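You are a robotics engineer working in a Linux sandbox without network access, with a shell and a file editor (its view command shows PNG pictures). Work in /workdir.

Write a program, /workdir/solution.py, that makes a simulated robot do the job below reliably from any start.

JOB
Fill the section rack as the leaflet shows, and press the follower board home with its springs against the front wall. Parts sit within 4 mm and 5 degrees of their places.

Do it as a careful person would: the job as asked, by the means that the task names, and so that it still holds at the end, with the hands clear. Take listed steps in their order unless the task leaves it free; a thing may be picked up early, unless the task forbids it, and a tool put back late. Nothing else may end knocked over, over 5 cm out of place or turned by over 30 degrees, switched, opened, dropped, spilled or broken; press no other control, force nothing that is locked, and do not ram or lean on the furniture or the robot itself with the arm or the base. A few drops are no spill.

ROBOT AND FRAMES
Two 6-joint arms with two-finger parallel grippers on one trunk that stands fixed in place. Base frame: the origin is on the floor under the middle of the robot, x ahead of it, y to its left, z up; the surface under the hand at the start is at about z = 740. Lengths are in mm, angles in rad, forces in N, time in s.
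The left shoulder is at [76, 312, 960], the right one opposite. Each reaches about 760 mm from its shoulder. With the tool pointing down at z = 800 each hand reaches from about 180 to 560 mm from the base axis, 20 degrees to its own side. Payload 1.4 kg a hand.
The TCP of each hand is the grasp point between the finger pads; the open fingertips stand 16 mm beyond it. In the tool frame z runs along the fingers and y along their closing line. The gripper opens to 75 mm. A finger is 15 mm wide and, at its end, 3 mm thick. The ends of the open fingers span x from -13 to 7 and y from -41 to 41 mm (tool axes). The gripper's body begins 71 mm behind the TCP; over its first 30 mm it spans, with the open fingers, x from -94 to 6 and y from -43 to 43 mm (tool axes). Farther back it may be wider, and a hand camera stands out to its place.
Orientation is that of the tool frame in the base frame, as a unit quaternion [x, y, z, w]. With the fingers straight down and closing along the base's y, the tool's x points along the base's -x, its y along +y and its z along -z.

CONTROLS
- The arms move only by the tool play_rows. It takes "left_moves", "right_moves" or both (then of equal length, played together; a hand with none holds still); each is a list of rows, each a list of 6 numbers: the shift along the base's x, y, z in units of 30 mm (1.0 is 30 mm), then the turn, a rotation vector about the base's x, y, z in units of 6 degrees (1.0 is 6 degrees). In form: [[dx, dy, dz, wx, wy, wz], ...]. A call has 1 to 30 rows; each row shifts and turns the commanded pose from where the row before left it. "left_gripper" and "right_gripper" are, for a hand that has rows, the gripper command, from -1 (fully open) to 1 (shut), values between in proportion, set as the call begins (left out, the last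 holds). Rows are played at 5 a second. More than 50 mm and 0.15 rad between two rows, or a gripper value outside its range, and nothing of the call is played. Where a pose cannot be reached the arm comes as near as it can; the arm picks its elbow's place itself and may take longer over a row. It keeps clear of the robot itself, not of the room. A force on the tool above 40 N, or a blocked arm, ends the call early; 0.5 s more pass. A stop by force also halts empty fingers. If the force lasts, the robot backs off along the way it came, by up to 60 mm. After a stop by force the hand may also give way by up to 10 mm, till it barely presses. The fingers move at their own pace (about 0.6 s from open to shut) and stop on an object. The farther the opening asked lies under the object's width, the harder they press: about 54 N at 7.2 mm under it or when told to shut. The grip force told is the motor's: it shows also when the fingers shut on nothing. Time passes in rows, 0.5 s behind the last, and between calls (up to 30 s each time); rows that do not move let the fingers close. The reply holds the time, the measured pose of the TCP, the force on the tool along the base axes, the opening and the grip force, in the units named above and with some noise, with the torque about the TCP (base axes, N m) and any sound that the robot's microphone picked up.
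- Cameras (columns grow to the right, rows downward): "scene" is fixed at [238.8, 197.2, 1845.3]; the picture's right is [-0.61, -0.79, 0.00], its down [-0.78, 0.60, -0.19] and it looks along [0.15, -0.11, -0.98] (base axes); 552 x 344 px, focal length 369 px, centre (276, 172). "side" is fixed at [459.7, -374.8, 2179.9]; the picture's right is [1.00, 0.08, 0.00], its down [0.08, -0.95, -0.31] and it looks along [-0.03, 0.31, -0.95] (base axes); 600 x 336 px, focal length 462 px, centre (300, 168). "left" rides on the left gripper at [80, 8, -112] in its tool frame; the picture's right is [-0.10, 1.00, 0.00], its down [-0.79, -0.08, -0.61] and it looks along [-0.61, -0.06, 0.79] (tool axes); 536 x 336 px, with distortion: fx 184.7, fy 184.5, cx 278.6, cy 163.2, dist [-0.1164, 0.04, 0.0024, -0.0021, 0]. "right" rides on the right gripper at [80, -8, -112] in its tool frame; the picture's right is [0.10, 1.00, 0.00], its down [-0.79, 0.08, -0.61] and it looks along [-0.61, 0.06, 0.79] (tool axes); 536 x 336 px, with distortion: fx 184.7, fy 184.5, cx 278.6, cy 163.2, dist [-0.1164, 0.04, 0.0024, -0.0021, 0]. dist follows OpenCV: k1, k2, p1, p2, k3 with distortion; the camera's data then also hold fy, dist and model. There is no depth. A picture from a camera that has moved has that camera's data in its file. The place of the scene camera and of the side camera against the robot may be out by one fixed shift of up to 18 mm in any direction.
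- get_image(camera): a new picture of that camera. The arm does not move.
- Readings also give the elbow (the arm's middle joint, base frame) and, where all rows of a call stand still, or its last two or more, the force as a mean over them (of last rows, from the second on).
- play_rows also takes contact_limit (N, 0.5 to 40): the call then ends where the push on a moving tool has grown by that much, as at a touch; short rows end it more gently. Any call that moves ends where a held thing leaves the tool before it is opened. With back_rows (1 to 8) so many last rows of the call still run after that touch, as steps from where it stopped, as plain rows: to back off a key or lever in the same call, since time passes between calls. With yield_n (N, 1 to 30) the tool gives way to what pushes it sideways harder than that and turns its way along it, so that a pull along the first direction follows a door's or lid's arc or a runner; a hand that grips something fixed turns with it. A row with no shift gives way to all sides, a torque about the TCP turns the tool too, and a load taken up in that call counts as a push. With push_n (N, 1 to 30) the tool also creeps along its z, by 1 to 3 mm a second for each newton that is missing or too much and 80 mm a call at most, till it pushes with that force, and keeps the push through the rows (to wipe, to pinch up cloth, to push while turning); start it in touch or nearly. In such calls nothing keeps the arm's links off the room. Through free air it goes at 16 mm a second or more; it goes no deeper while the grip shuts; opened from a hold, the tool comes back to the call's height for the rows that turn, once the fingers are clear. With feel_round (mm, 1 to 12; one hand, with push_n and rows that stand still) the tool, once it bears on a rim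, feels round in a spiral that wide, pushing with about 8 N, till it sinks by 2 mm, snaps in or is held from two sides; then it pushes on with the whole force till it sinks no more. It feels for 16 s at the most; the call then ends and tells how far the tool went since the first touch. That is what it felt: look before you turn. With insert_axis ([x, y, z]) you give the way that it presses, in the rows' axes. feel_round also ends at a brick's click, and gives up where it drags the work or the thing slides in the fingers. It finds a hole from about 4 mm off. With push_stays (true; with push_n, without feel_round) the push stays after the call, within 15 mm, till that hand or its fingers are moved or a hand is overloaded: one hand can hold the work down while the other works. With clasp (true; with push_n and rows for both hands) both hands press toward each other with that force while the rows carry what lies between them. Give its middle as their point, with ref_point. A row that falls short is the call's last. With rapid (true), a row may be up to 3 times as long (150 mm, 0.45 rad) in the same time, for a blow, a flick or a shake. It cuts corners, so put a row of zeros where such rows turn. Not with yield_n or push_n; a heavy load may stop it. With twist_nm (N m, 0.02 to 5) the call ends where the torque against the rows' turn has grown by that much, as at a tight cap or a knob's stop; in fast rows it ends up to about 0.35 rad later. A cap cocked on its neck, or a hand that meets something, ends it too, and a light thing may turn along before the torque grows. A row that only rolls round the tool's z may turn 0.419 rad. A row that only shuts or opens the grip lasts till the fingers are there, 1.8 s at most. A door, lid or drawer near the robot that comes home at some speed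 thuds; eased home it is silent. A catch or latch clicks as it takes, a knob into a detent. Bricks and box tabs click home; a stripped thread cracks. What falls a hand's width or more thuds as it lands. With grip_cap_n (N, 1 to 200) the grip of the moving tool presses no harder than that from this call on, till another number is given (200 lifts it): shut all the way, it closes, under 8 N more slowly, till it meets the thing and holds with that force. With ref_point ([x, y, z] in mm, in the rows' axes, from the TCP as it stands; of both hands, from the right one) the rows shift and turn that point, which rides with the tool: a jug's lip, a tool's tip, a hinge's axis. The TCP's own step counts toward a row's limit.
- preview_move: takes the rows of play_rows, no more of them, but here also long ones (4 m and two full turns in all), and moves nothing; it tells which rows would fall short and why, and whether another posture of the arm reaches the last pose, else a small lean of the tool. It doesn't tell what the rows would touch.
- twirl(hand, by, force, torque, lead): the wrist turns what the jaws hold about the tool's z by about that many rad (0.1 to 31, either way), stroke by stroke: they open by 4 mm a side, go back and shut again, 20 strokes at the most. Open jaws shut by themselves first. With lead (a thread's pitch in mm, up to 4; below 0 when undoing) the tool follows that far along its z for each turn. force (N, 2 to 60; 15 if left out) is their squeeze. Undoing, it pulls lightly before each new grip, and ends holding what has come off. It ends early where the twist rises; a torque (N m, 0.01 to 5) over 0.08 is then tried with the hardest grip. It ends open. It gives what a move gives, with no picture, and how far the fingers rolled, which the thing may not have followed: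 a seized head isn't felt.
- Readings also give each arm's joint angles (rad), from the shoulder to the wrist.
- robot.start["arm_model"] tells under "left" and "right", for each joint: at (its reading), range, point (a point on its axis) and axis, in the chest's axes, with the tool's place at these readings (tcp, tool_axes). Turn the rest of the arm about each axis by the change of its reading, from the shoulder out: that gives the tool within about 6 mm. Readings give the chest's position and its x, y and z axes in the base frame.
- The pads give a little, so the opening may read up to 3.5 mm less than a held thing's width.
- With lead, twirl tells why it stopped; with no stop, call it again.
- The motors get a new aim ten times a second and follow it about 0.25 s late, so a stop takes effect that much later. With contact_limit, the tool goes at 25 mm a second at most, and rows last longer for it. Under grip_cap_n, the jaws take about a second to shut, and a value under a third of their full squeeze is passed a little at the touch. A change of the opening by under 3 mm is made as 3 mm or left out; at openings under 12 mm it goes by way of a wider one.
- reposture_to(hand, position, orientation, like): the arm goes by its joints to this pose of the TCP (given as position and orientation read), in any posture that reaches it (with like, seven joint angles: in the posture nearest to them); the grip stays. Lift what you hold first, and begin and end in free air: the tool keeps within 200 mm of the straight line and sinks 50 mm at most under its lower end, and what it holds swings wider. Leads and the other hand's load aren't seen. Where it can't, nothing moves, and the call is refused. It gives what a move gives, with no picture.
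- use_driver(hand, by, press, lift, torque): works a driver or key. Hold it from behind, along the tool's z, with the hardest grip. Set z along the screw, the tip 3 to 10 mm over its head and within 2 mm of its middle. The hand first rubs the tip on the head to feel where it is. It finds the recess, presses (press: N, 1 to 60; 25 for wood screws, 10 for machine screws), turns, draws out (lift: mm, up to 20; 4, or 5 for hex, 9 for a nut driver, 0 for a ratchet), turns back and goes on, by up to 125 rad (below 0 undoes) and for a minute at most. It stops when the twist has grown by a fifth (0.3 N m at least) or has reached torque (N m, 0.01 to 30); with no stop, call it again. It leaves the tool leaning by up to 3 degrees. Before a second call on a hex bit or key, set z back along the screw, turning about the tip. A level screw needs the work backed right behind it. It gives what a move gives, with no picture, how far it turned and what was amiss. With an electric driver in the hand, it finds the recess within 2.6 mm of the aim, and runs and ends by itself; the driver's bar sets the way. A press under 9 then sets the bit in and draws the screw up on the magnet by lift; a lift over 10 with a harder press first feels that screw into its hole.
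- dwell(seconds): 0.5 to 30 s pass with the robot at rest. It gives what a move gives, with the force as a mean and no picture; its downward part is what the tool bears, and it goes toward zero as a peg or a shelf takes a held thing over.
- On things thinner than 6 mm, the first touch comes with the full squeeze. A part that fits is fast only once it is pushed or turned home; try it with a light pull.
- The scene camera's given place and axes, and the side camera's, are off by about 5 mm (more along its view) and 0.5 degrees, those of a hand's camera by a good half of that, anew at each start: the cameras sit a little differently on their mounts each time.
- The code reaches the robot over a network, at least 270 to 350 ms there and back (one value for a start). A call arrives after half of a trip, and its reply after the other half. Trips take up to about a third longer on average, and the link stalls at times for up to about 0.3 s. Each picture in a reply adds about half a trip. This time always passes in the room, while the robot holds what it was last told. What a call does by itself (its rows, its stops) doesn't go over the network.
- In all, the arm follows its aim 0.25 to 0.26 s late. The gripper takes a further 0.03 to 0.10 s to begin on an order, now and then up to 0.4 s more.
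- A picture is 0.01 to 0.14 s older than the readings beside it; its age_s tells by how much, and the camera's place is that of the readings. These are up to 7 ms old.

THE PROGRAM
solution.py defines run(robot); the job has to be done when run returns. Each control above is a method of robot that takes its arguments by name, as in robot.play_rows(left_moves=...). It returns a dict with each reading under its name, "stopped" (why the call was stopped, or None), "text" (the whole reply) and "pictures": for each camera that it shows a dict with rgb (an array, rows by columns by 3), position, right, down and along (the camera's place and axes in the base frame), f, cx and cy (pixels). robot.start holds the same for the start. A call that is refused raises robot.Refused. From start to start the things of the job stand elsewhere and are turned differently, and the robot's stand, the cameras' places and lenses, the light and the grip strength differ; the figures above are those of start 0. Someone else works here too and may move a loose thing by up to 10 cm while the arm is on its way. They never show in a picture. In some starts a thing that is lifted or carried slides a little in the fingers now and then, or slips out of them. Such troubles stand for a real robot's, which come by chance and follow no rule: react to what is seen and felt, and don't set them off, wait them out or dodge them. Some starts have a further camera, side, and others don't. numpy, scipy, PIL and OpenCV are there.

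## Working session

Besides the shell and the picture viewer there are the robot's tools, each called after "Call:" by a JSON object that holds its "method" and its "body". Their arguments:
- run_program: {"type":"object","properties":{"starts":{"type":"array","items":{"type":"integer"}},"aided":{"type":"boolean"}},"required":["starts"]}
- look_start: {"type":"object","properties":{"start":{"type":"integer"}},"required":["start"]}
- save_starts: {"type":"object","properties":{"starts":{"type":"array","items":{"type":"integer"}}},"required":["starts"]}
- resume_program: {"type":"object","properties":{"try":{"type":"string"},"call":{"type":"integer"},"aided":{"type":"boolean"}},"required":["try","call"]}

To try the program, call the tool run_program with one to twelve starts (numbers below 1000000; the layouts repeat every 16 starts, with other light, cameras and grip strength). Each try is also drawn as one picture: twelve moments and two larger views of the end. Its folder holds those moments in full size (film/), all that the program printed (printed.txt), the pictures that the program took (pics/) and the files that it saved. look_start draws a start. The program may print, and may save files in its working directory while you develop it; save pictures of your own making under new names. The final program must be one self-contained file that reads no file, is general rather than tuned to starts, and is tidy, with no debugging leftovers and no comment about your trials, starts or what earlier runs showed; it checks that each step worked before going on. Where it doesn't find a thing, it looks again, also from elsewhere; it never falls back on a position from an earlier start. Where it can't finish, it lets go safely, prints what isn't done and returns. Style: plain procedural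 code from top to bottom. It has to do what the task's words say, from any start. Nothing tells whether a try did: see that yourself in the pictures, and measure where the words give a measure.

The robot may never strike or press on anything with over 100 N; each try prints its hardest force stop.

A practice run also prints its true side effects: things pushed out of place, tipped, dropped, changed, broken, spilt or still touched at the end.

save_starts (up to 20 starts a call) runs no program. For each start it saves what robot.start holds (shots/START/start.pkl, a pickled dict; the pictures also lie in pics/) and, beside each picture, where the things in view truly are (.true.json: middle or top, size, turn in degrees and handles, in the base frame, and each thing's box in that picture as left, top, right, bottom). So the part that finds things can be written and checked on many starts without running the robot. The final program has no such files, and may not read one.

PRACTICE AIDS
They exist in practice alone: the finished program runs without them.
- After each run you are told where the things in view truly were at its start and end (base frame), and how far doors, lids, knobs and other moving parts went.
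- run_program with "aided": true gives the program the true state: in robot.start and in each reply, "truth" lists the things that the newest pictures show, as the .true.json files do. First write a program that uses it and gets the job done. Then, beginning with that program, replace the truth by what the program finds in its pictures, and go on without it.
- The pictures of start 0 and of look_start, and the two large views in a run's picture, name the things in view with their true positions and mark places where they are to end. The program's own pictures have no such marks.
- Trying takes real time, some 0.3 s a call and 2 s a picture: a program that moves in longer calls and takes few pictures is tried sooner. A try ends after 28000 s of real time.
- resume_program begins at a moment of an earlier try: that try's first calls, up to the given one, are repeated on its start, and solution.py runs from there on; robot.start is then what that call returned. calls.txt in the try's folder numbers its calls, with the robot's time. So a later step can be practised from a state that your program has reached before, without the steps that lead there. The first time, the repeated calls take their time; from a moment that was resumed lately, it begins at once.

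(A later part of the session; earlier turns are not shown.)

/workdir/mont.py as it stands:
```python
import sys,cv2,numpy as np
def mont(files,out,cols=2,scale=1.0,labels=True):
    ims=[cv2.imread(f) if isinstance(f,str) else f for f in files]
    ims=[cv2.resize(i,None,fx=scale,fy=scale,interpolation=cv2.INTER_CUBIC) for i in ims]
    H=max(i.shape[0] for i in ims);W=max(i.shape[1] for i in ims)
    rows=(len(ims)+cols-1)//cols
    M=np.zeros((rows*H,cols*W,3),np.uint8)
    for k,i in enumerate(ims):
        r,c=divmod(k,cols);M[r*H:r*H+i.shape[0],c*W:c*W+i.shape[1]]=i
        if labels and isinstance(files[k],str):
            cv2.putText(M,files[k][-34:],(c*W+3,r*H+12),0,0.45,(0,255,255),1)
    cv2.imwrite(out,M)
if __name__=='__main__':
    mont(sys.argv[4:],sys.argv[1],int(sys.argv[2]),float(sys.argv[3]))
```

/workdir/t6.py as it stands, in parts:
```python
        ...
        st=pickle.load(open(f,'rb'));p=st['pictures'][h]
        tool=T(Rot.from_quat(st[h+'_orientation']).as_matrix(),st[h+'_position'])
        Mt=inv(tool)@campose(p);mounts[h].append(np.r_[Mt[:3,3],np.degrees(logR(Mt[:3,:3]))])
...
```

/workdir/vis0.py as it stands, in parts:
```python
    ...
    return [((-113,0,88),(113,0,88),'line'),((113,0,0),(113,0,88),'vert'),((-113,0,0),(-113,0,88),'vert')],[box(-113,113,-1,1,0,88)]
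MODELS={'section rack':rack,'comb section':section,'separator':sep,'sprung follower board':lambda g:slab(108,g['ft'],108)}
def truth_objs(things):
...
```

View /workdir/v/a.png

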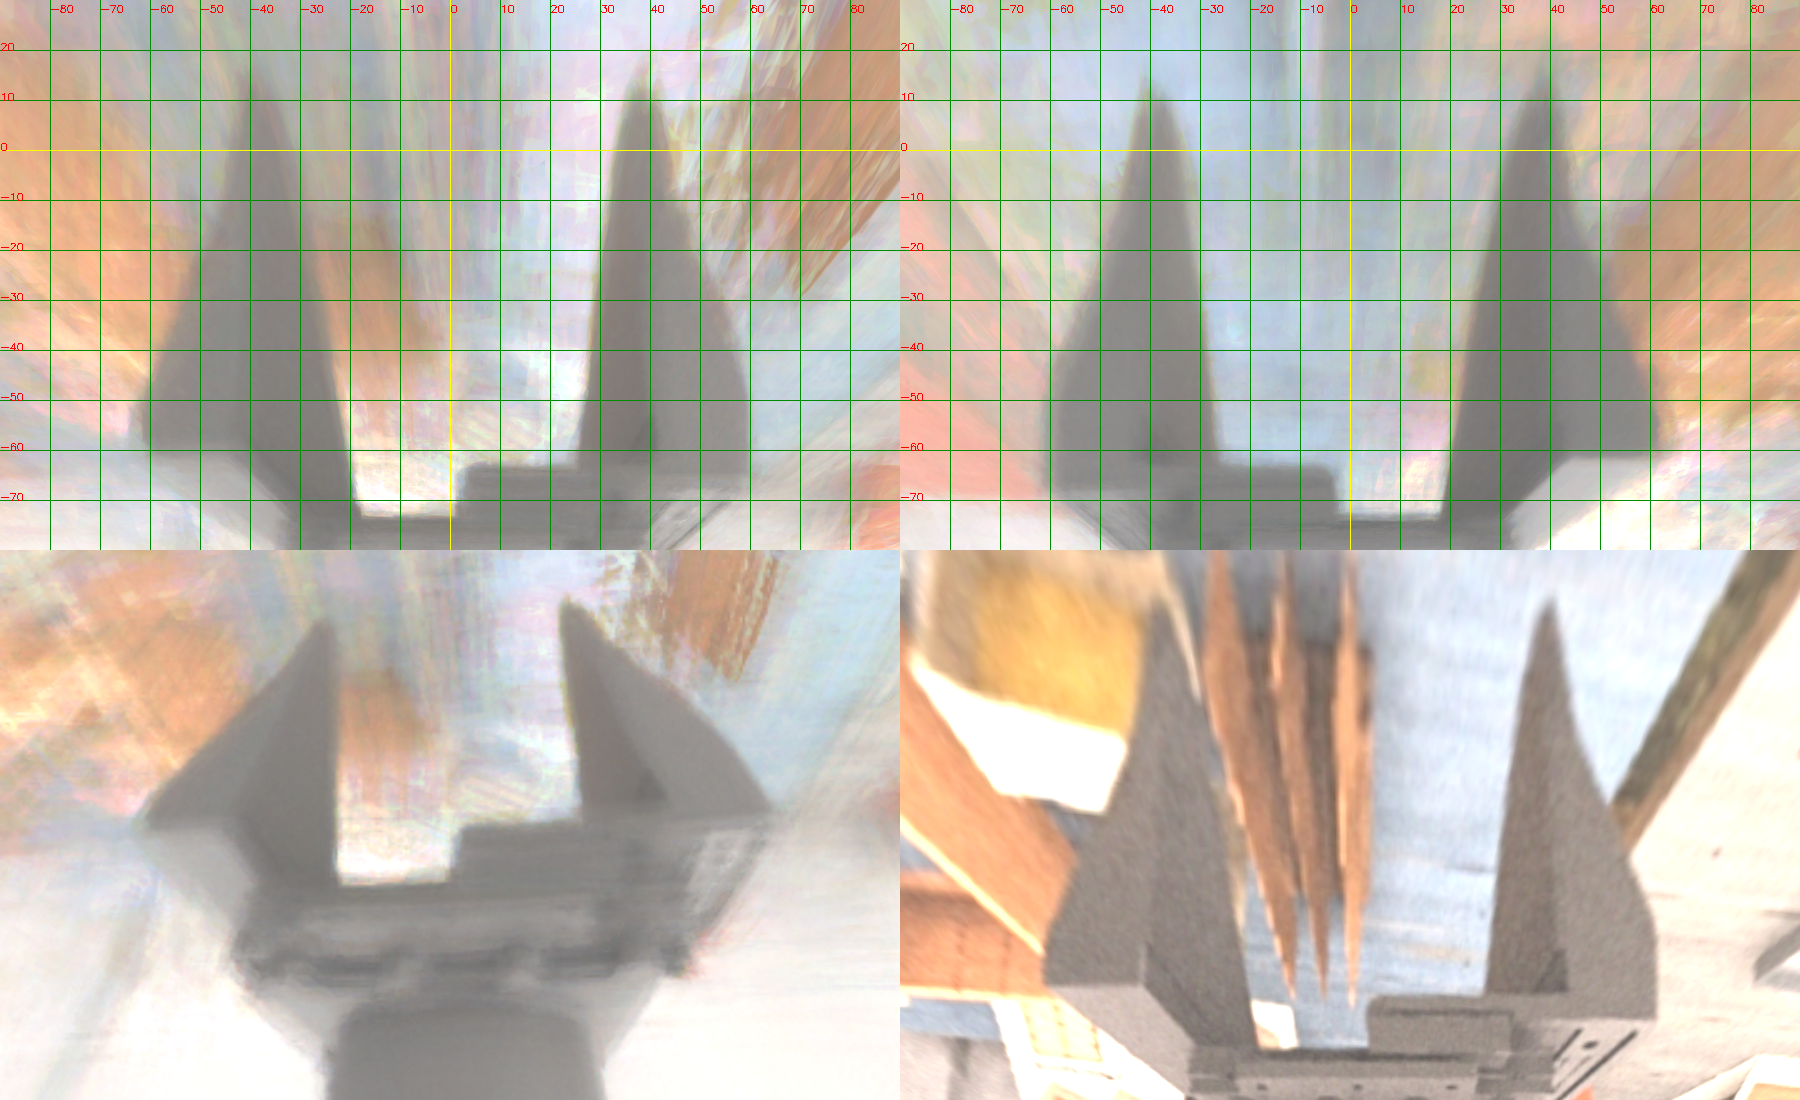

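```bash
mkdir -p /workdir/src; cd /workdir; cat > src/10_geometry.py <<'E'
import cv2
import numpy as np
from scipy.spatial.transform import Rotation

HANDS = ('left', 'right')
TABLE = 740.0
DOWN = np.diag([-1.0, 1.0, -1.0, 1.0])


# ---------------------------------------------------------------- poses

def pose(R=np.eye(3), p=(0, 0, 0)):
    M = np.eye(4)
    M[:3, :3], M[:3, 3] = R, p
    return M


def shift(x=0.0, y=0.0, z=0.0):
    return pose(p=(x, y, z))


def twist(v):
    """Pose from a shift (mm) and a rotation vector (rad)."""
    return pose(cv2.Rodrigues(np.array(v[3:], float))[0], v[:3])


def turn(x=0.0, y=0.0, z=0.0):
    """Pose from a rotation vector in degrees."""
    return twist(np.r_[0, 0, 0, np.radians([x, y, z])])


def untwist(M):
    return np.r_[M[:3, 3], Rotation.from_matrix(M[:3, :3]).as_rotvec()]


def inverse(M):
    return pose(M[:3, :3].T, -M[:3, :3].T @ M[:3, 3])


def apply(M, points):
    return np.asarray(points, float) @ np.swapaxes(M[..., :3, :3], -1, -2) + M[..., None, :3, 3]


def yaw_of(M):
    return np.degrees(np.arctan2(M[1, 0], M[0, 0]))


def tilt_of(M):
    return np.degrees(np.arccos(np.clip(M[2, 2], -1, 1)))


def between(A, B, step=10.0):
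    """Poses on the straight way from A to B, without A."""
    v = untwist(inverse(A) @ B)
    n = int(max(np.linalg.norm(v[:3]), 200 * np.linalg.norm(v[3:])) / step) + 1
    return np.array([A @ twist(v * k / n) for k in range(1, n + 1)])


# ---------------------------------------------------------------- arms

SIDE = {'left': 1, 'right': -1}
Q_LOW = np.array([-2.583, -1.536, 0.035, -1.536, 0.035, -2.059])
Q_HIGH = np.array([3.019, 2.059, 3.054, 1.536, 3.107, 2.059])
UPPER_ARM, FOREARM, FOREARM_BEND = 264.0, np.hypot(245, 60), np.arctan2(60, 245)
WRIST_LINK, WRIST_TO_TCP = 74.0, np.array([44.0, 0.0, 166.35])


def shoulder(hand):
    return np.array([60.0, 300.0 * SIDE[hand], 960.0])


def forward(hand, q):
    """Tool poses for joint angles (..., 6)."""
    s, q = SIDE[hand], np.asarray(q, float)
    heading, fore = -s * q[..., 0], q[..., 1] + q[..., 2] - FOREARM_BEND
    lean = np.pi - q[..., 1] - q[..., 2] - q[..., 3]
    r = 20 + UPPER_ARM * np.sin(q[..., 1]) + FOREARM * np.sin(fore) + WRIST_LINK * np.sin(lean)
    z = UPPER_ARM * np.cos(q[..., 1]) + FOREARM * np.cos(fore) - WRIST_LINK * np.cos(lean)
    angles = np.stack([heading, -lean, s * (q[..., 4] - np.pi / 2)], -1).reshape(-1, 3)
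    roll = np.outer(s * q[..., 5], [0, 0, 1])
    R = (Rotation.from_euler('ZYX', angles) * Rotation.from_rotvec(roll)).as_matrix()
    M = np.zeros(q.shape[:-1] + (4, 4))
    M[..., :3, :3] = R.reshape(q.shape[:-1] + (3, 3)) @ DOWN[:3, :3]
    M[..., :3, 3] = (np.stack([r * np.cos(heading), r * np.sin(heading), z], -1)
                     + shoulder(hand) + M[..., :3, :3] @ WRIST_TO_TCP)
    M[..., 3, 3] = 1
    return M


def backward(hand, M):
    """Joint angles for tool poses (..., 4, 4); the elbow is past its end where they are too far."""
    s, R = SIDE[hand], M[..., :3, :3]
    w = M[..., :3, 3] - R @ WRIST_TO_TCP - shoulder(hand)
    heading = np.arctan2(w[..., 1], w[..., 0])
    c, n, d = np.cos(heading), np.sin(heading), R[..., 2]
    lean = np.arctan2(d[..., 0] * c + d[..., 1] * n, -d[..., 2])
    r = np.hypot(w[..., 0], w[..., 1]) - 20 - WRIST_LINK * np.sin(lean)
    z = w[..., 2] + WRIST_LINK * np.cos(lean)
    bend = np.arccos(np.clip((r * r + z * z - UPPER_ARM ** 2 - FOREARM ** 2) / (2 * UPPER_ARM * FOREARM), -1, 1))
    q2 = np.arctan2(r, z) - np.arctan2(FOREARM * np.sin(bend), UPPER_ARM + FOREARM * np.cos(bend))
    q3 = np.where(bend > 0.2, bend + FOREARM_BEND, -1.0)
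    q4 = np.pi - lean - q2 - bend - FOREARM_BEND
    q5 = np.pi / 2 + s * np.arcsin(np.clip(d[..., 1] * c - d[..., 0] * n, -1, 1))
    x0 = np.stack([-np.cos(lean) * c, -np.cos(lean) * n, -np.sin(lean)], -1)
    q6 = -s * np.arctan2((np.cross(x0, R[..., 0]) * d).sum(-1), (x0 * R[..., 0]).sum(-1))
    return np.stack([-s * heading, q2, q3, q4, q5, q6], -1)


def slack(q):
    """How far (rad) the joints are from their nearest end."""
    return np.minimum(q - Q_LOW, Q_HIGH - q).min(-1)


def loads(q):
    """The arm's own weight on shoulder, elbow and wrist, each about 1 when stretched out."""
    upper, fore, hand = np.sin(q[..., 1]), np.sin(q[..., 1] + q[..., 2] - 0.15), np.sin(q[..., 1:4].sum(-1))
    return np.stack([0.55 * upper + 0.4 * fore + 0.1 * hand, 0.8 * fore + 0.25 * hand, hand], -1)


# An arm's calibration: where the hand truly is, against what the motors read.
OFFSET, SAG, BASE, MOUNT, TRIM = slice(0, 6), slice(6, 9), slice(9, 12), slice(12, 18), slice(18, 24)
TRIM_SPREAD = np.r_[[0.6] * 3, np.radians([0.3] * 3)]
ARM_SPREAD = np.r_[np.radians([0.5, 1.0, 1.2, 3.5, 2.5, 3.0]), np.radians([0.5] * 3), [14, 12, 5],
                   [3.0] * 3, np.radians([0.35] * 3), TRIM_SPREAD]


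def joint_error(cal, q):
    error = np.zeros_like(q) + cal[OFFSET]
    error[..., 1:4] += cal[SAG] * (loads(q) - [0.6, 0.7, 0.0])
    return error


def true_tool(hand, cal, q):
    return pose(p=cal[BASE]) @ forward(hand, q + joint_error(cal, q)) @ twist(cal[TRIM])


def joints_for(hand, cal, M):
    """Motor angles that put the tool truly at M."""
    q = backward(hand, pose(p=-cal[BASE]) @ M @ inverse(twist(cal[TRIM])))
    return q - joint_error(cal, q - cal[OFFSET])

E
cat > src/20_shapes.py <<'E'

# ---------------------------------------------------------------- shapes
# Each thing has its origin in the middle of its foot, x along its length and z up.
# The rack's x runs along the separators and its front wall is at -y.

RACK_HEIGHT, RACK_FLOOR, RACK_INNER = 116.0, 6.0, (109.0, 114.0)
SLOTS = (62.4, 11.0, -40.4)
HALF = {'rack': (121, 125), 'section': (54, 24), 'separator': (113, 1), 'follower': (108, 5)}
HEIGHT = {'rack': RACK_HEIGHT, 'section': 108.0, 'separator': 88.0, 'follower': 108.0}
FOOT = {'rack': TABLE, 'section': TABLE, 'separator': TABLE + 8, 'follower': TABLE + 8}
NOTCH = 19.3
PLAIN, TOP, GROOVE = 0, 1, 2

# A finger from its tip back: z, thickness and the x of its slanted edge, in the tool frame.
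FINGER = np.array([(16, 2.5, -3), (0, 6.5, -9), (-20, 12.5, -25), (-40, 20.5, -43), (-52, 24, -60), (-62, 24, -94)])


def box(x0, x1, y0, y1, z0, z1):
    return [(x0, y0, z0), (x1, y1, z1)]


def outline(x, y, z, style):
    """A level rectangle, run so that its inside lies to the left."""
    c = [(-x, -y, z), (x, -y, z), (x, y, z), (-x, y, z)]
    return [(c[k], c[(k + 1) % 4], style) for k in range(4)]


def shape_of(kind):
    """Edges (from, to, style) and solid boxes of a thing."""
    if kind == 'fingers':
        edges = []
        for s in (-1, 1):
            edges += [((6.5, s * 42.0, 7), (6.5, s * 46.5, -10), PLAIN),
                      ((6.5, s * 47.5, -13), (6.5, s * 58.5, -41), PLAIN),
                      ((-7, s * 37.5, 2), (-42, s * 37.5, -40), PLAIN)]
        return edges, []
    (x, y), h = HALF[kind], HEIGHT[kind]
    edges = outline(x, y, 0, PLAIN) + [((s * x, t * y, 0), (s * x, t * y, h), PLAIN) for s in (-1, 1) for t in (-1, 1)]
    boxes = [box(-x, x, -y, y, 0, h)]
    if kind == 'rack':
        a, b = RACK_INNER
        edges += outline(x, y, h, TOP) + [(q, p, style) for p, q, style in outline(a, b, h, TOP)]
        boxes = [box(-x, -a, -y, y, 0, h), box(a, x, -y, y, 0, h), box(-a, a, -y, -b, 0, h), box(-a, a, b, y, 0, h),
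                 box(-14, 14, -b, b, 0, RACK_FLOOR), box(-a, -93, -b, b, 0, RACK_FLOOR), box(93, a, -b, b, 0, RACK_FLOOR)]
        for s in (-1, 1):
            edges += [((s * 14, -s * b, RACK_FLOOR), (s * 14, s * b, RACK_FLOOR), TOP),
                      ((s * 93, s * b, RACK_FLOOR), (s * 93, -s * b, RACK_FLOOR), TOP),
                      ((16, s * b, 0), (91, s * b, 0), PLAIN), ((-16, s * b, 0), (-91, s * b, 0), PLAIN)]
            edges += [((s * a, slot, 22), (s * a, slot, h - 8), GROOVE) for slot in SLOTS]
    elif kind == 'section':
        edges = [e for e in edges if e[0][0] == e[1][0]]
        boxes = [box(-x, x, -NOTCH, NOTCH, 0, h), box(-x, -46, -y, y, 0, h), box(46, x, -y, y, 0, h)]
        for s in (-1, 1):
            edges += [((s * x, -s * y, h), (s * x, s * y, h), TOP),
                      ((s * 36, s * NOTCH, h), (-s * 36, s * NOTCH, h), TOP),
                      ((s * 53, s * y, h), (s * 47, s * y, h), TOP), ((-s * 47, s * y, h), (-s * 53, s * y, h), TOP),
                      ((s * 36, s * NOTCH, 0), (-s * 36, s * NOTCH, 0), PLAIN)]
    else:
        edges += outline(x, y, h, TOP)
    return edges, boxes


def sampled(kind, step=5.0):
    """Points along the edges of a thing with their directions and styles, and its boxes."""
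    edges, boxes = shape_of(kind)
    points, along, styles, numbers = [], [], [], []
    for number, (p, q, style) in enumerate(edges):
        d = np.subtract(q, p)
        n = max(2, int(np.linalg.norm(d) / step))
        points += [p + d * (k + 0.5) / n for k in range(n)]
        along += [d / np.linalg.norm(d)] * n
        styles += [style] * n
        numbers += [number] * n
    return {'points': np.array(points), 'along': np.array(along), 'style': np.array(styles),
            'edge': np.array(numbers), 'boxes': np.array(boxes, float).reshape(-1, 2, 3)}


SHAPES = {kind: sampled(kind) for kind in ('rack', 'section', 'separator', 'follower', 'fingers')}


def finger_points(side, opening):
    return np.array([(x, side * (opening / 2 + y), z) for z, thick, back in FINGER
                     for x in (back, 7) for y in (0, thick)], float)

E
cat > src/30_vision.py <<'E'

# ---------------------------------------------------------------- pictures

def project(view, X):
    """Pixels of points in the camera's frame, and their derivatives by those points."""
    z = np.maximum(X[:, 2], 1.0)
    x, y = X[:, 0] / z, X[:, 1] / z
    k1, k2, p1, p2, k3 = view['dist']
    r2 = np.minimum(x * x + y * y, 9.0)
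    g, dg = 1 + r2 * (k1 + r2 * (k2 + r2 * k3)), 2 * (k1 + r2 * (2 * k2 + 3 * r2 * k3))
    uv = np.c_[x * g + 2 * p1 * x * y + p2 * (r2 + 2 * x * x), y * g + p1 * (r2 + 2 * y * y) + 2 * p2 * x * y]
    a, b, c = g + dg * x * x, dg * x * y, g + dg * y * y
    D = np.stack([np.c_[a, b, -a * x - b * y], np.c_[b, c, -b * x - c * y]], 1) / z[:, None, None]
    return uv * view['focal'] + view['centre'], D * view['focal'][:, None]


def camera_of(picture):
    axes = np.array([picture['right'], picture['down'], picture['along']]).T
    return pose(Rotation.from_matrix(axes).as_matrix(), picture['position'])


def make_view(W, hand, picture, joints, opening):
    """A hand camera's picture with the pixels that its own gripper leaves free."""
    joints = dict(joints)
    joints[hand] = backward(hand, camera_of(picture) @ inverse(W['mount'][hand]))
    view = {'hand': hand, 'joints': joints, 'opening': opening, 'rgb': picture['rgb'],
            'dist': picture.get('dist', np.zeros(5)),
            'focal': np.array([picture['f'], picture.get('fy', picture['f'])]),
            'centre': np.array([picture['cx'], picture['cy']]) - 0.5}
    smooth = cv2.GaussianBlur(picture['rgb'].astype(np.float32), (0, 0), 0.6)
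    view['image'] = np.sqrt(smooth * (200 / np.percentile(smooth, 97)) + 4) * 16
    free = np.ones(smooth.shape[:2], np.uint8)
    body = [(x, y, z) for x in (-40, 8) for y, z in ((-46, -62), (46, -62), (-46, -125), (46, -125))]
    to_camera = inverse(W['mount'][hand] @ twist(W['cal'][hand][MOUNT]))
    for points in (finger_points(-1, opening), finger_points(1, opening), body):
        uv = project(view, apply(to_camera, points))[0]
        cv2.fillConvexPoly(free, cv2.convexHull(np.round(uv).astype(np.int32)), 0)
    view['free'] = cv2.erode(free, np.ones((7, 7), np.uint8), borderValue=0)
    return view


def is_free(view, uv):
    rows, columns = view['free'].shape
    return view['free'][np.clip(uv[:, 1], 0, rows - 1).astype(int), np.clip(uv[:, 0], 0, columns - 1).astype(int)] > 0


def is_hidden(points, eye, solids):
    """Which points lie behind one of the solids (kind, pose), seen from the eye."""
    hidden = np.zeros(len(points), bool)
    for kind, M in solids:
        back = inverse(M)
        start = apply(back, [eye])
        ray = (apply(back, points) - start + 1e-9)[:, None]
        boxes = SHAPES[kind]['boxes']
        t0, t1 = (boxes[:, 0] + 0.25 - start) / ray, (boxes[:, 1] - 0.25 - start) / ray
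        enter, leave = np.minimum(t0, t1).max(2), np.maximum(t0, t1).min(2)
        hidden |= ((enter < leave) & (leave > 0) & (enter < 1)).any(1)
    return hidden


def find_edges(view, uv, normal, style, reach):
    """Offset (px) of the likeliest picture edge along each normal, and a weight for it."""
    steps = np.arange(-np.ceil(reach.max()) - 2.5, np.ceil(reach.max()) + 2.6, 0.5)
    colour = 0
    for aside in (-1.2, 0, 1.2):
        xy = uv[:, None] + normal[:, None] * steps[:, None] + aside * (normal[:, ::-1] * [1, -1])[:, None]
        xy = xy.astype(np.float32)
        colour = colour + cv2.remap(view['image'], xy[..., 0], xy[..., 1], cv2.INTER_LINEAR,
                                    borderMode=cv2.BORDER_REPLICATE) / 3
    change = colour[:, 6:-2] - colour[:, 2:-6]
    strength = np.linalg.norm(change, axis=2)
    strength = np.where((style == TOP)[:, None] & (change[..., 0] > 0), 0.2 * strength, strength)
    groove = 1.5 * (colour[:, :-8, 0] + colour[:, 8:, 0] - 2 * colour[:, 4:-4, 0])
    strength = np.where((style == GROOVE)[:, None], np.maximum(groove, 0), strength)
    steps = steps[5:-5]
    before, here, after = strength[:, :-2], strength[:, 1:-1], strength[:, 2:]
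    score = ((here >= before) & (here > after) & (np.abs(steps) <= reach[:, None])) * np.minimum(here, 40)
    score = score * np.exp(-(steps / reach[:, None]) ** 2)
    at = np.arange(len(uv)), score.argmax(1)
    fine = 0.25 * (before[at] - after[at]) / np.minimum(before[at] - 2 * here[at] + after[at], -1e-6)
    return steps[at[1]] + np.clip(fine, -0.25, 0.25), np.clip((here[at] - 6) / 16, 0, 1) * (score[at] > 0)


# ---------------------------------------------------------------- the estimate of arms and things
# One Kalman filter holds both arms' calibrations and the poses of all things. A held thing's pose is
# kept in its tool's frame.

ARM_AT = {'left': slice(0, 24), 'right': slice(24, 48)}


def spread_of(x, y, z, about_x, about_y, about_z):
    return np.r_[x, y, z, np.radians([about_x, about_y, about_z])]


def standing(kind, mm, degrees):
    """How unsure the pose of a thing is that stands on the table or in its stand."""
    sway = {'separator': 1.5, 'follower': 0.8}.get(kind, 0.05)
    return spread_of(mm, mm, 0.1, sway, 0.05, degrees)


def forget(W, at, spread):
    W['cov'][at, :] = W['cov'][:, at] = 0
    W['cov'][at, at] = np.diag(spread ** 2)


def add_thing(W, kind, M, spread):
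    n = len(W['cov'])
    W['cov'] = np.pad(W['cov'], (0, 6))
    thing = {'kind': kind, 'pose': M, 'hand': None, 'at': slice(n, n + 6), 'placed': False, 'seen': (0, 0.0)}
    forget(W, thing['at'], spread)
    W['things'].append(thing)
    return thing


def tool_of(W, hand):
    return true_tool(hand, W['cal'][hand], W['joints'][hand])


def pose_of(W, thing):
    return tool_of(W, thing['hand']) @ thing['pose'] if thing['hand'] else thing['pose']


def eye_of(W, view):
    hand = view['hand']
    cal = W['cal'][hand]
    return true_tool(hand, cal, view['joints'][hand]) @ W['mount'][hand] @ twist(cal[MOUNT])


def tool_slopes(hand, cal, q):
    """The tool's pose, and its twist in its own frame per unit of each calibration value."""
    M = true_tool(hand, cal, q)
    moved = inverse(M) @ np.array([true_tool(hand, cal + d, q) for d in np.eye(24) * 1e-5])
    return M, np.c_[moved[:, :3, 3], moved[:, 2, 1], moved[:, 0, 2], moved[:, 1, 0]].T / 1e-5


def slopes_in(M, points, pull):
    """Change of pull . point per twist of the frame M, for points that ride in it."""
    local = pull @ M[:3, :3]
    return np.c_[local, np.cross(apply(inverse(M), points), local)]


def edge_points(W, view, things, dx):
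    """The edge points of things that a view should show, with the estimate moved by dx."""
    hand = view['hand']
    cal = {h: W['cal'][h] + dx[ARM_AT[h]] for h in HANDS}
    tools = {h: tool_slopes(h, cal[h], view['joints'][h]) for h in {hand} | {t['hand'] for t in things if t['hand']}}
    eye = tools[hand][0] @ W['mount'][hand] @ twist(cal[hand][MOUNT])
    place = {}
    for t in W['things']:
        carrier = true_tool(t['hand'], cal[t['hand']], view['joints'][t['hand']]) if t['hand'] else np.eye(4)
        place[id(t)] = carrier @ t['pose'] @ twist(dx[t['at']])
    solids = [(t['kind'], place[id(t)]) for t in W['things']]
    if view['opening'] > 74:
        things = things + [{'kind': 'fingers', 'hand': hand}]
    parts = []
    for number, t in enumerate(things):
        shape, own = SHAPES[t['kind']], t['kind'] == 'fingers'
        M = tools[hand][0] if own else place[id(t)]
        points = apply(M, shape['points'])
        X = apply(inverse(eye), points)
        uv, D = project(view, X)
        tangent = np.einsum('nij,nj->ni', D, shape['along'] @ (eye[:3, :3].T @ M[:3, :3]).T)
        length = np.linalg.norm(tangent, axis=1)
        keep = (X[:, 2] > 20) & (length > 0.15) & (own | is_free(view, uv))
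        if not own:
            keep[keep] = ~is_hidden(points[keep], eye[:3, 3], solids)
        normal = tangent[keep, ::-1] * [-1, 1] / length[keep, None]
        pull = np.einsum('ni,nij->nj', normal, D[keep]) @ eye[:3, :3].T
        J = np.zeros((keep.sum(), len(dx)))
        J[:, ARM_AT[hand]] = -slopes_in(tools[hand][0], points[keep], pull) @ tools[hand][1]
        J[:, ARM_AT[hand]][:, MOUNT] = -slopes_in(eye, points[keep], pull)
        if t['hand']:
            J[:, ARM_AT[t['hand']]] += slopes_in(tools[t['hand']][0], points[keep], pull) @ tools[t['hand']][1]
        if not own:
            J[:, t['at']] = slopes_in(M, points[keep], pull)
        parts.append((uv[keep], normal, shape['style'][keep], J, np.full(len(J), number), shape['edge'][keep]))
    return [np.concatenate(column) for column in zip(*parts)]


def fit(W, views, things, dx, reaches):
    """Move the estimate until the things' edges lie on those of the views.

    Returns the move, the new covariance, and each thing's count of points and share of matched ones."""
    prior = np.linalg.inv(W['cov'])
    for limit in reaches:
        rows = []
        for view in views:
            uv, normal, style, J, owner, edge = edge_points(W, view, things, dx)
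            if len(uv):
                doubt = np.sqrt(((J @ W['cov']) * J).sum(1))
                reach = np.clip(3 * doubt + 1, 2, limit)
                offset, weight = find_edges(view, uv, normal, style, reach)
                # points of one edge share their errors
                _, group, size = np.unique(owner * 100 + edge, return_inverse=True, return_counts=True)
                rows.append((J, offset, weight, owner, reach, 1 / (0.25 + 0.06 * size[group])))
        if not rows:
            return dx, W['cov'], [(0, 0.0)] * len(things)
        J, offset, weight, owner, reach, trust = (np.concatenate(column) for column in zip(*rows))
        step = np.zeros_like(dx)
        for _ in range(4):
            w = trust * weight / (1 + ((offset - J @ step) / (reach / 3)) ** 2)
            information = prior + J.T @ (J * w[:, None])
            step = np.linalg.solve(information, J.T @ (w * offset) - prior @ dx)
        dx = dx + step
    match = np.minimum(2 * weight, 1) * np.exp(-((offset - J @ step) / 1.0) ** 2)
    seen = [(int((owner == k).sum()), match[owner == k].sum() / max(1, (owner == k).sum())) for k in range(len(things))]
    return dx, np.linalg.inv(information), seen


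def update(W, views, things, tries=1):
    """Take views of one moment into the estimate. Things that don't show where expected are left out."""
    for hand in HANDS:
        W['cal'][hand][TRIM] = 0
        forget(W, slice(ARM_AT[hand].start + TRIM.start, ARM_AT[hand].stop), TRIM_SPREAD)
    root = np.linalg.cholesky(W['cov'])
    starts = [root @ W['random'].normal(size=len(root)) * (k > 0) for k in range(tries)]
    dx, cov, seen = max((fit(W, views, things, start, (14, 9, 6, 4, 2.5, 2)) for start in starts),
                        key=lambda result: sum(count * (share - 0.3) for count, share in result[2]))
    for thing, result in zip(things, seen):
        thing['seen'] = result
    good = [t for t in things if is_seen(t)]
    if not good:
        return
    dx, cov, _ = fit(W, views, good, dx, (2.5, 2))
    W['cov'] = (cov + cov.T) / 2
    for hand in HANDS:
        W['cal'][hand] += dx[ARM_AT[hand]]
    for thing in W['things']:
        thing['pose'] = thing['pose'] @ twist(dx[thing['at']])


def is_seen(thing):
    count, share = thing['seen']
    return count >= 15 and share > 0.45

E
cat > src/40_motion.py <<'E'

# ---------------------------------------------------------------- moving
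# A joint moves only once its command leads it by a friction band. Each move adds that lead, and
# learns from where the joint came to rest.

BAND = np.radians([0.45, 0.75, 0.55, 0.8, 0.7, 0.8])
BAND_PER_LOAD = np.radians([0.8, 0.6, 0.0])


def read(W, reply):
    W['reading'] = reply
    for hand in HANDS:
        R = Rotation.from_quat(reply[hand + '_orientation']).as_matrix()
        W['joints'][hand] = backward(hand, pose(R, reply[hand + '_position']))


def opening_of(W, hand):
    return W['reading'][hand + '_gripper_width']


def lead_for(W, hand, q, way):
    """What to add to the command of joints that go up (1), down (-1) or are to rest (0)."""
    band = BAND.copy()
    band[1:4] += BAND_PER_LOAD * np.abs(loads(q))
    down, up = W['lead'][hand]
    return way * band + np.where(way > 0, up, np.where(way < 0, down, (up + down) / 2))


def play(W, hand, commands, **options):
    """Send joint commands as rows. Returns False if the robot stopped short."""
    rows, last = [], W['command'][hand]
    for M in forward(hand, np.clip(commands, Q_LOW + 0.004, Q_HIGH - 0.004)):
        for step in between(last, M, 29.0 if np.linalg.norm(M[:3, 3] - last[:3, 3]) < 49 else 25.0):
            turned = Rotation.from_matrix(step[:3, :3] @ last[:3, :3].T).as_rotvec(degrees=True)
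            rows.append(np.r_[(step[:3, 3] - last[:3, 3]) / 30, turned / 6].tolist())
            last = step
    for first in range(0, len(rows), 30):
        reply = W['robot'].play_rows(**{hand + '_moves': rows[first:first + 30]}, **options)
        read(W, reply)
        if reply['stopped'] or 'out of reach' in reply['text']:
            print('STOP', reply['stopped'], [l for l in reply['text'].split('\n') if 'reach' in l])
            W['command'][hand] = forward(hand, W['joints'][hand])
            return False
    W['command'][hand] = last
    return True


def follow(W, hand, path, learn=True, relax=True):
    """Lead the joints along a path of motor angles, one row each."""
    start = W['joints'][hand]
    held, way, commands = start.copy(), np.zeros(6), []
    for q in path:
        moving = np.abs(q - held) > 0.0006
        way, held = np.where(moving, np.sign(q - held), way), np.where(moving, q, held)
        commands.append(q + lead_for(W, hand, q, way))
    goal = path[-1]
    commands += [commands[-1]] * 2 + [goal + lead_for(W, hand, goal, np.zeros(6))] * relax
    done = play(W, hand, np.array(commands))
    log(W, 'follow', hand=hand, start=start, goal=goal, way=way, peak=commands[-2], end=W['joints'][hand], learn=learn, n=len(path))
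    if done and learn:
        miss = np.clip(goal - W['joints'][hand], -0.01, 0.01)
        W['lead'][hand] += 0.8 * miss * [way < 0, way > 0]
    return done


def error_to(W, hand, M, point=(0, 0, 0)):
    """How far (mm) a point of the tool frame is from where it would be at M; a degree counts as 1.5 mm."""
    v = untwist(inverse(M @ shift(*point)) @ tool_of(W, hand) @ shift(*point))
    return max(np.linalg.norm(v[:3]), 1.5 * np.degrees(np.linalg.norm(v[3:])))


def go_straight(W, hand, M, step=15.0, **options):
    path = joints_for(hand, W['cal'][hand], between(tool_of(W, hand), M, step))
    if slack(path).min() < 0:
        print('out of reach', hand, np.round(M[:3, 3]))
        return False
    return follow(W, hand, path, **options)


def settle(W, hand, M, within=0.6, point=(0, 0, 0)):
    """Bring the tool to M in free air, as closely as asked."""
    for _ in range(6):
        if error_to(W, hand, M, point) < within or not go_straight(W, hand, M):
            break
    return error_to(W, hand, M, point) < within


def joint_steps(a, b, step=0.07):
    n = int(np.abs((b - a) * [1, 1, 0.8, 0.6, 0.6, 0.5]).max() / step) + 1
    return a + (b - a) * np.arange(1, n + 1)[:, None] / n


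def set_grip(W, hand, opening, force=None):
    options = {hand + '_gripper': float(np.clip(1 - opening / 37.5, -1, 1))}
    if force:
        options['grip_cap_n'] = force
    read(W, W['robot'].play_rows(**{hand + '_moves': [[0] * 6] * 5}, **options))


def snap(W, hand):
    picture = W['robot'].get_image(camera=hand)['pictures'][hand]
    return make_view(W, hand, picture, W['joints'], opening_of(W, hand))


def new_world(robot):
    W = {'robot': robot, 'joints': {}, 'things': [], 'random': np.random.default_rng(0),
         'cal': {hand: np.zeros(24) for hand in HANDS}, 'cov': np.diag(np.tile(ARM_SPREAD, 2) ** 2),
         'lead': {hand: np.zeros((2, 6)) for hand in HANDS}}
    read(W, robot.start)
    W['command'] = {hand: forward(hand, W['joints'][hand]) for hand in HANDS}
    W['mount'] = {hand: inverse(W['command'][hand]) @ camera_of(robot.start['pictures'][hand]) for hand in HANDS}
    return W

E
cat > src/dbg.py <<'E'

# ---- development helpers
import pickle, copy, time
np.set_printoptions(suppress=True, linewidth=200, precision=2)
LOG = []
KINDS = {'section rack': 'rack', 'comb section': 'section', 'separator': 'separator', 'sprung follower board': 'follower'}
def log(W, kind, **k):
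    LOG.append(dict(kind=kind, t=W['reading'].get('t'), **copy.deepcopy(k)))
def freeze(W):
    return copy.deepcopy({k: v for k, v in W.items() if k not in ('robot', 'reading', 'views')})
def save_log():
    pickle.dump(LOG, open('log.pkl', 'wb'))
def truth_things(truth):
    out = []
    for t in truth:
        if t['name'] in KINDS and abs(t['centre'][1]) < 650:
            M = shift(t['centre'][0], t['centre'][1], t['foot_top_z'][0]) @ turn(z=t['yaw'])
            if KINDS[t['name']] == 'follower': M = M @ shift(y=5.6)
            out.append((KINDS[t['name']], M))
    return out
def overlay(W, view, k=2):
    im = np.clip(view['rgb'][..., ::-1] * (220 / np.percentile(view['rgb'], 97)), 0, 255).astype(np.uint8)
    im = cv2.resize(im, None, fx=k, fy=k, interpolation=cv2.INTER_CUBIC)
    uv, n, style, J, owner, edge = edge_points(W, view, W['things'], np.zeros(len(W['cov'])))
    for u, o in zip((uv + .5) * k - .5, owner):
        held = o < len(W['things']) and W['things'][o]['hand']
        cv2.circle(im, (int(round(u[0])), int(round(u[1]))), 1, (0, 0, 255) if held else (0, 200, 0), -1)
    return im
def show(M):
    return '%s %s' % (np.round(M[:3, 3], 1), np.round(Rotation.from_matrix(M[:3, :3]).as_euler('ZYX', degrees=True), 1))
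def showv(M):
    v = untwist(M); return '%s %s' % (np.round(v[:3], 1), np.round(np.degrees(v[3:]), 1))
def showcal(W, h):
    c = W['cal'][h]; return '%s dq %s sag %s base %s mount %s %s trim %s %s' % (h[0], np.degrees(c[OFFSET]).round(1), np.degrees(c[SAG]).round(1), c[BASE].round(1), c[MOUNT][:3].round(1), np.degrees(c[MOUNT][3:]).round(1), c[TRIM][:3].round(1), np.degrees(c[TRIM][3:]).round(1))
E
cat > core.py <<'E'
import glob,os
for _f in sorted(glob.glob('/workdir/src/[0-9]*.py'))+['/workdir/src/dbg.py']:
    exec(compile(open(_f).read(),_f,'exec'),globals())
from mont import mont
import json,sys
class FakeRobot:
    def __init__(s,start): s.start=start
def start_of(n): return pickle.load(open(f'/workdir/shots/{n}/start.pkl','rb'))
def truth_of(n): return truth_things(json.load(open(f'/workdir/shots/{n}/pics/000_side.true.json'))['things'])
E
cat > t7.py <<'E'
from core import *
rng=np.random.default_rng(0)
st=start_of(5)
for h in HANDS:
    q=np.array(st[h+'_joint angles'])[[0,1,3,4,5,6]];print(forward(h,q)[:3,3]-st[h+'_position'])
    q=q+rng.normal(0,.3,(5,6));print(np.abs(backward(h,forward(h,q))-q).max())
W=new_world(FakeRobot(st))
for k,M in truth_of(5): add_thing(W,k,M,standing(k,1,1))
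L=pickle.load(open('runs/004_start5/log.pkl','rb'));ims=[]
first=set()
for e in L:
    if e['kind']!='pic':continue
    h=e['c'];read(W,e['last']);v=make_view(W,h,e['r']['pictures'][h],W['joints'],75)
    t=time.time();update(W,[v],W['things'],tries=1 if h in first else 8);first.add(h)
    print(showcal(W,h),'%.1fs'%(time.time()-t),' '.join('%d'%(100*t['seen'][1]) for t in W['things'] if t['seen'][0]>15))
    ims.append(overlay(W,v))
mont([ims[i] for i in(0,13,14,17)],'v/a.png',2,.8)
E
python3 t7.py
```

```text
[ 0.06 -0.01  0.1 ]
6.661338147750939e-16
[-0.1   0.   -0.16]
4.440892098500626e-16
l dq [-0.1  0.8  0.6  4.1  0.6 -0.1] sag [0. 0. 0.] base [19.9 -1.2 -0.7] mount [ 3.9  3.9 -2. ] [-0.1  0.1 -0.3] trim [-0.  0.  0.] [-0.   0.1 -0. ] 1.6s 80 67 79 13 66 83 63 83
l dq [-0.1  0.9  0.5  4.   0.7 -0.4] sag [-0.  0.  0.] base [19.7 -0.9 -0.4] mount [ 4.   3.9 -2.1] [-0.1 -0.  -0.4] trim [-0.2  0.3 -0.1] [ 0.  -0.1  0.2] 0.2s 80 78 69 61 60 69 68 78 80 81 79
l dq [ 0.2  0.5  1.   3.9  0.8 -0.2] sag [-0.1  0.   0.1] base [21.9 -0.6 -1.1] mount [ 4.   3.9 -2.1] [-0.2 -0.  -0.5] trim [-0.7 -0.3  0. ] [ 0.1 -0.3  0.1] 0.2s 81 54 72 74 71 85 80 80
l dq [ 0.   0.5  1.   3.7  0.8 -0.4] sag [-0.4  0.   0.1] base [20.9 -0.6 -0.7] mount [ 3.8  4.1 -2.2] [-0.   0.  -0.6] trim [-0.8  0.7 -0.5] [ 0.1 -0.1 -0.1] 0.2s 77 61 67 78 78
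l dq [ 0.1  0.7  0.9  3.7  0.8 -0.4] sag [-0.3 -0.   0.1] base [20.8 -0.1 -0.5] mount [ 3.7  4.  -2.3] [-0.1  0.  -0.6] trim [-0.1 -0.2  0.8] [0.  0.1 0. ] 0.2s 78 80 62 68 65 75
l dq [0.5 1.1 1.4 2.8 0.9 0.2] sag [-0.8 -0.3 -0. ] base [21.3  3.1  4.5] mount [ 4.1  4.  -1.9] [-0.  -0.1 -0.6] trim [-1.9  1.1  0.7] [-0.   0.2 -0. ] 0.2s 74 17 36 46 49 81 79
l dq [ 0.4  0.9  1.9  2.4  0.9 -0. ] sag [-0.8 -0.4 -0. ] base [21.2  2.3  5.7] mount [ 3.9  4.1 -2. ] [ 0.  -0.1 -0.7] trim [-0.1  0.8  0.2] [-0.   0.3  0.3] 0.2s 79 71 72 73
l dq [ 0.4  1.1  1.8  2.3  0.7 -0.2] sag [-0.8 -0.4  0. ] base [20.7  2.9  6. ] mount [ 3.4  4.  -2. ] [-0.   0.1 -0.7] trim [-0.6 -0.2  1.2] [-0.1 -0.2 -0.3] 0.1s 76
l dq [ 0.4  1.3  1.8  2.1  0.7 -0.2] sag [-0.7 -0.4  0. ] base [20.3  3.5  6.7] mount [ 3.3  4.  -2.1] [-0.   0.2 -0.7] trim [-0.3 -0.2  1.3] [-0.1  0.  -0.1] 0.1s 79
l dq [ 0.4  1.8  1.2  2.2  0.6 -0.2] sag [-1.2 -0.6  0. ] base [18.4  4.5  7.7] mount [ 3.2  3.9 -1.8] [-0.1  0.2 -0.7] trim [-3.6 -1.4  2.3] [0.2 0.1 0.2] 0.2s 77 72 43 64 66 86
l dq [ 0.4  1.2  1.   3.   0.5 -0.3] sag [-0.6 -0.3  0. ] base [20.   3.2  3.3] mount [ 3.2  3.6 -1.6] [-0.2  0.2 -0.7] trim [-1.3 -2.2  0.1] [ 0.2 -0.4  0.2] 0.2s 81 68 69 65 60 61 78 63
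l dq [ 0.5  1.   0.9  3.4  0.4 -0.2] sag [-0.3 -0.1 -0.1] base [21.1  3.3  1.7] mount [ 3.2  3.4 -1.5] [-0.3  0.3 -0.7] trim [-1.7 -1.8 -0.9] [ 0.2 -0.2  0.1] 0.2s 83 79 80 75 66 61 79 63
l dq [ 0.5  0.8  0.9  3.5  0.4 -0.2] sag [-0.3  0.  -0.2] base [21.8  3.   0.6] mount [ 3.2  3.4 -1.5] [-0.3  0.3 -0.7] trim [ 0.1 -0.3  0.9] [ 0.2  0.1 -0.1] 0.2s 75 74 63 54 64 56 79 62 69
l dq [ 0.6  0.7  1.3  3.3  0.3 -0.1] sag [-0.1 -0.  -0.1] base [23.1  3.6  1.4] mount [ 3.1  3.3 -1.6] [-0.4  0.3 -0.7] trim [-0.7 -0.6 -1.6] [ 0.4 -0.4  0.1] 0.2s 74 61 74 63 58 77 84
l dq [ 0.6  0.7  1.2  3.3  0.2 -0.2] sag [-0.1 -0.  -0.1] base [23.   3.6  1.2] mount [ 2.9  3.4 -1.6] [-0.3  0.3 -0.7] trim [-0.   0.4 -1.7] [0.1 0.7 0.3] 0.2s 61 70 88 74
l dq [ 0.6  0.7  1.2  3.4  0.2 -0.2] sag [-0.1 -0.  -0.1] base [22.8  3.5  1. ] mount [ 3.   3.3 -1.6] [-0.3  0.3 -0.7] trim [0.4 0.5 0.2] [ 0.3 -0.1 -0.3] 0.2s 76 61 64 61 62 60 71 81
r dq [ 0.1  0.1  0.1 -1.1 -0.2 -2.9] sag [-0.  0.  0.] base [-0.7 -0.3 -0.8] mount [-1.1 -2.5 -1.2] [0. 0. 0.] trim [ 0. -0.  0.] [-0. -0. -0.] 1.2s 78 49 47 79 28 63
r dq [ 0.1 -0.2  0.2 -1.  -0.  -2.9] sag [-0.  0. -0.] base [ 0.2 -0.2 -1.9] mount [-1.2 -2.4 -1.4] [0.  0.  0.1] trim [-0.1 -0.   0.1] [ 0. -0.  0.] 0.2s 80 67 60 76 30 87
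r dq [ 0.1 -0.2  0.3 -1.2  0.  -2.9] sag [-0.1 -0.  -0. ] base [ 0.5 -0.4 -1.5] mount [-1.2 -2.3 -1.5] [0.  0.1 0.2] trim [-0.3  0.1  0. ] [-0.  -0.1  0. ] 0.2s 79 50 73 73 85
r dq [ 0.3  0.3  0.3 -1.7  0.1 -2.8] sag [-0.3 -0.2 -0.1] base [-1.9 -1.4  1.8] mount [-1.4 -2.5 -1.1] [-0.   0.1  0.2] trim [-1.  -1.2 -0.1] [ 0.1  0.1 -0.2] 0.1s 60 76 88 64
r dq [ 0.2  0.7 -0.1 -1.6  0.  -2.9] sag [-0.6 -0.3 -0.1] base [-3.8 -1.2  2. ] mount [-1.1 -2.4 -1.1] [0.  0.  0.2] trim [-0.5 -0.6 -0. ] [0.2 0.3 0.1] 0.1s 28 75 70
r dq [ 0.7  0.2  1.3 -2.6  0.  -2.3] sag [-0.2 -0.2 -0.1] base [-0.6 -4.4  5.9] mount [-1.4 -2.5 -0.8] [0.  0.1 0.2] trim [-1.7 -0.4 -0.1] [-0.2  0.3  0.1] 0.1s 74 61 71 71
```

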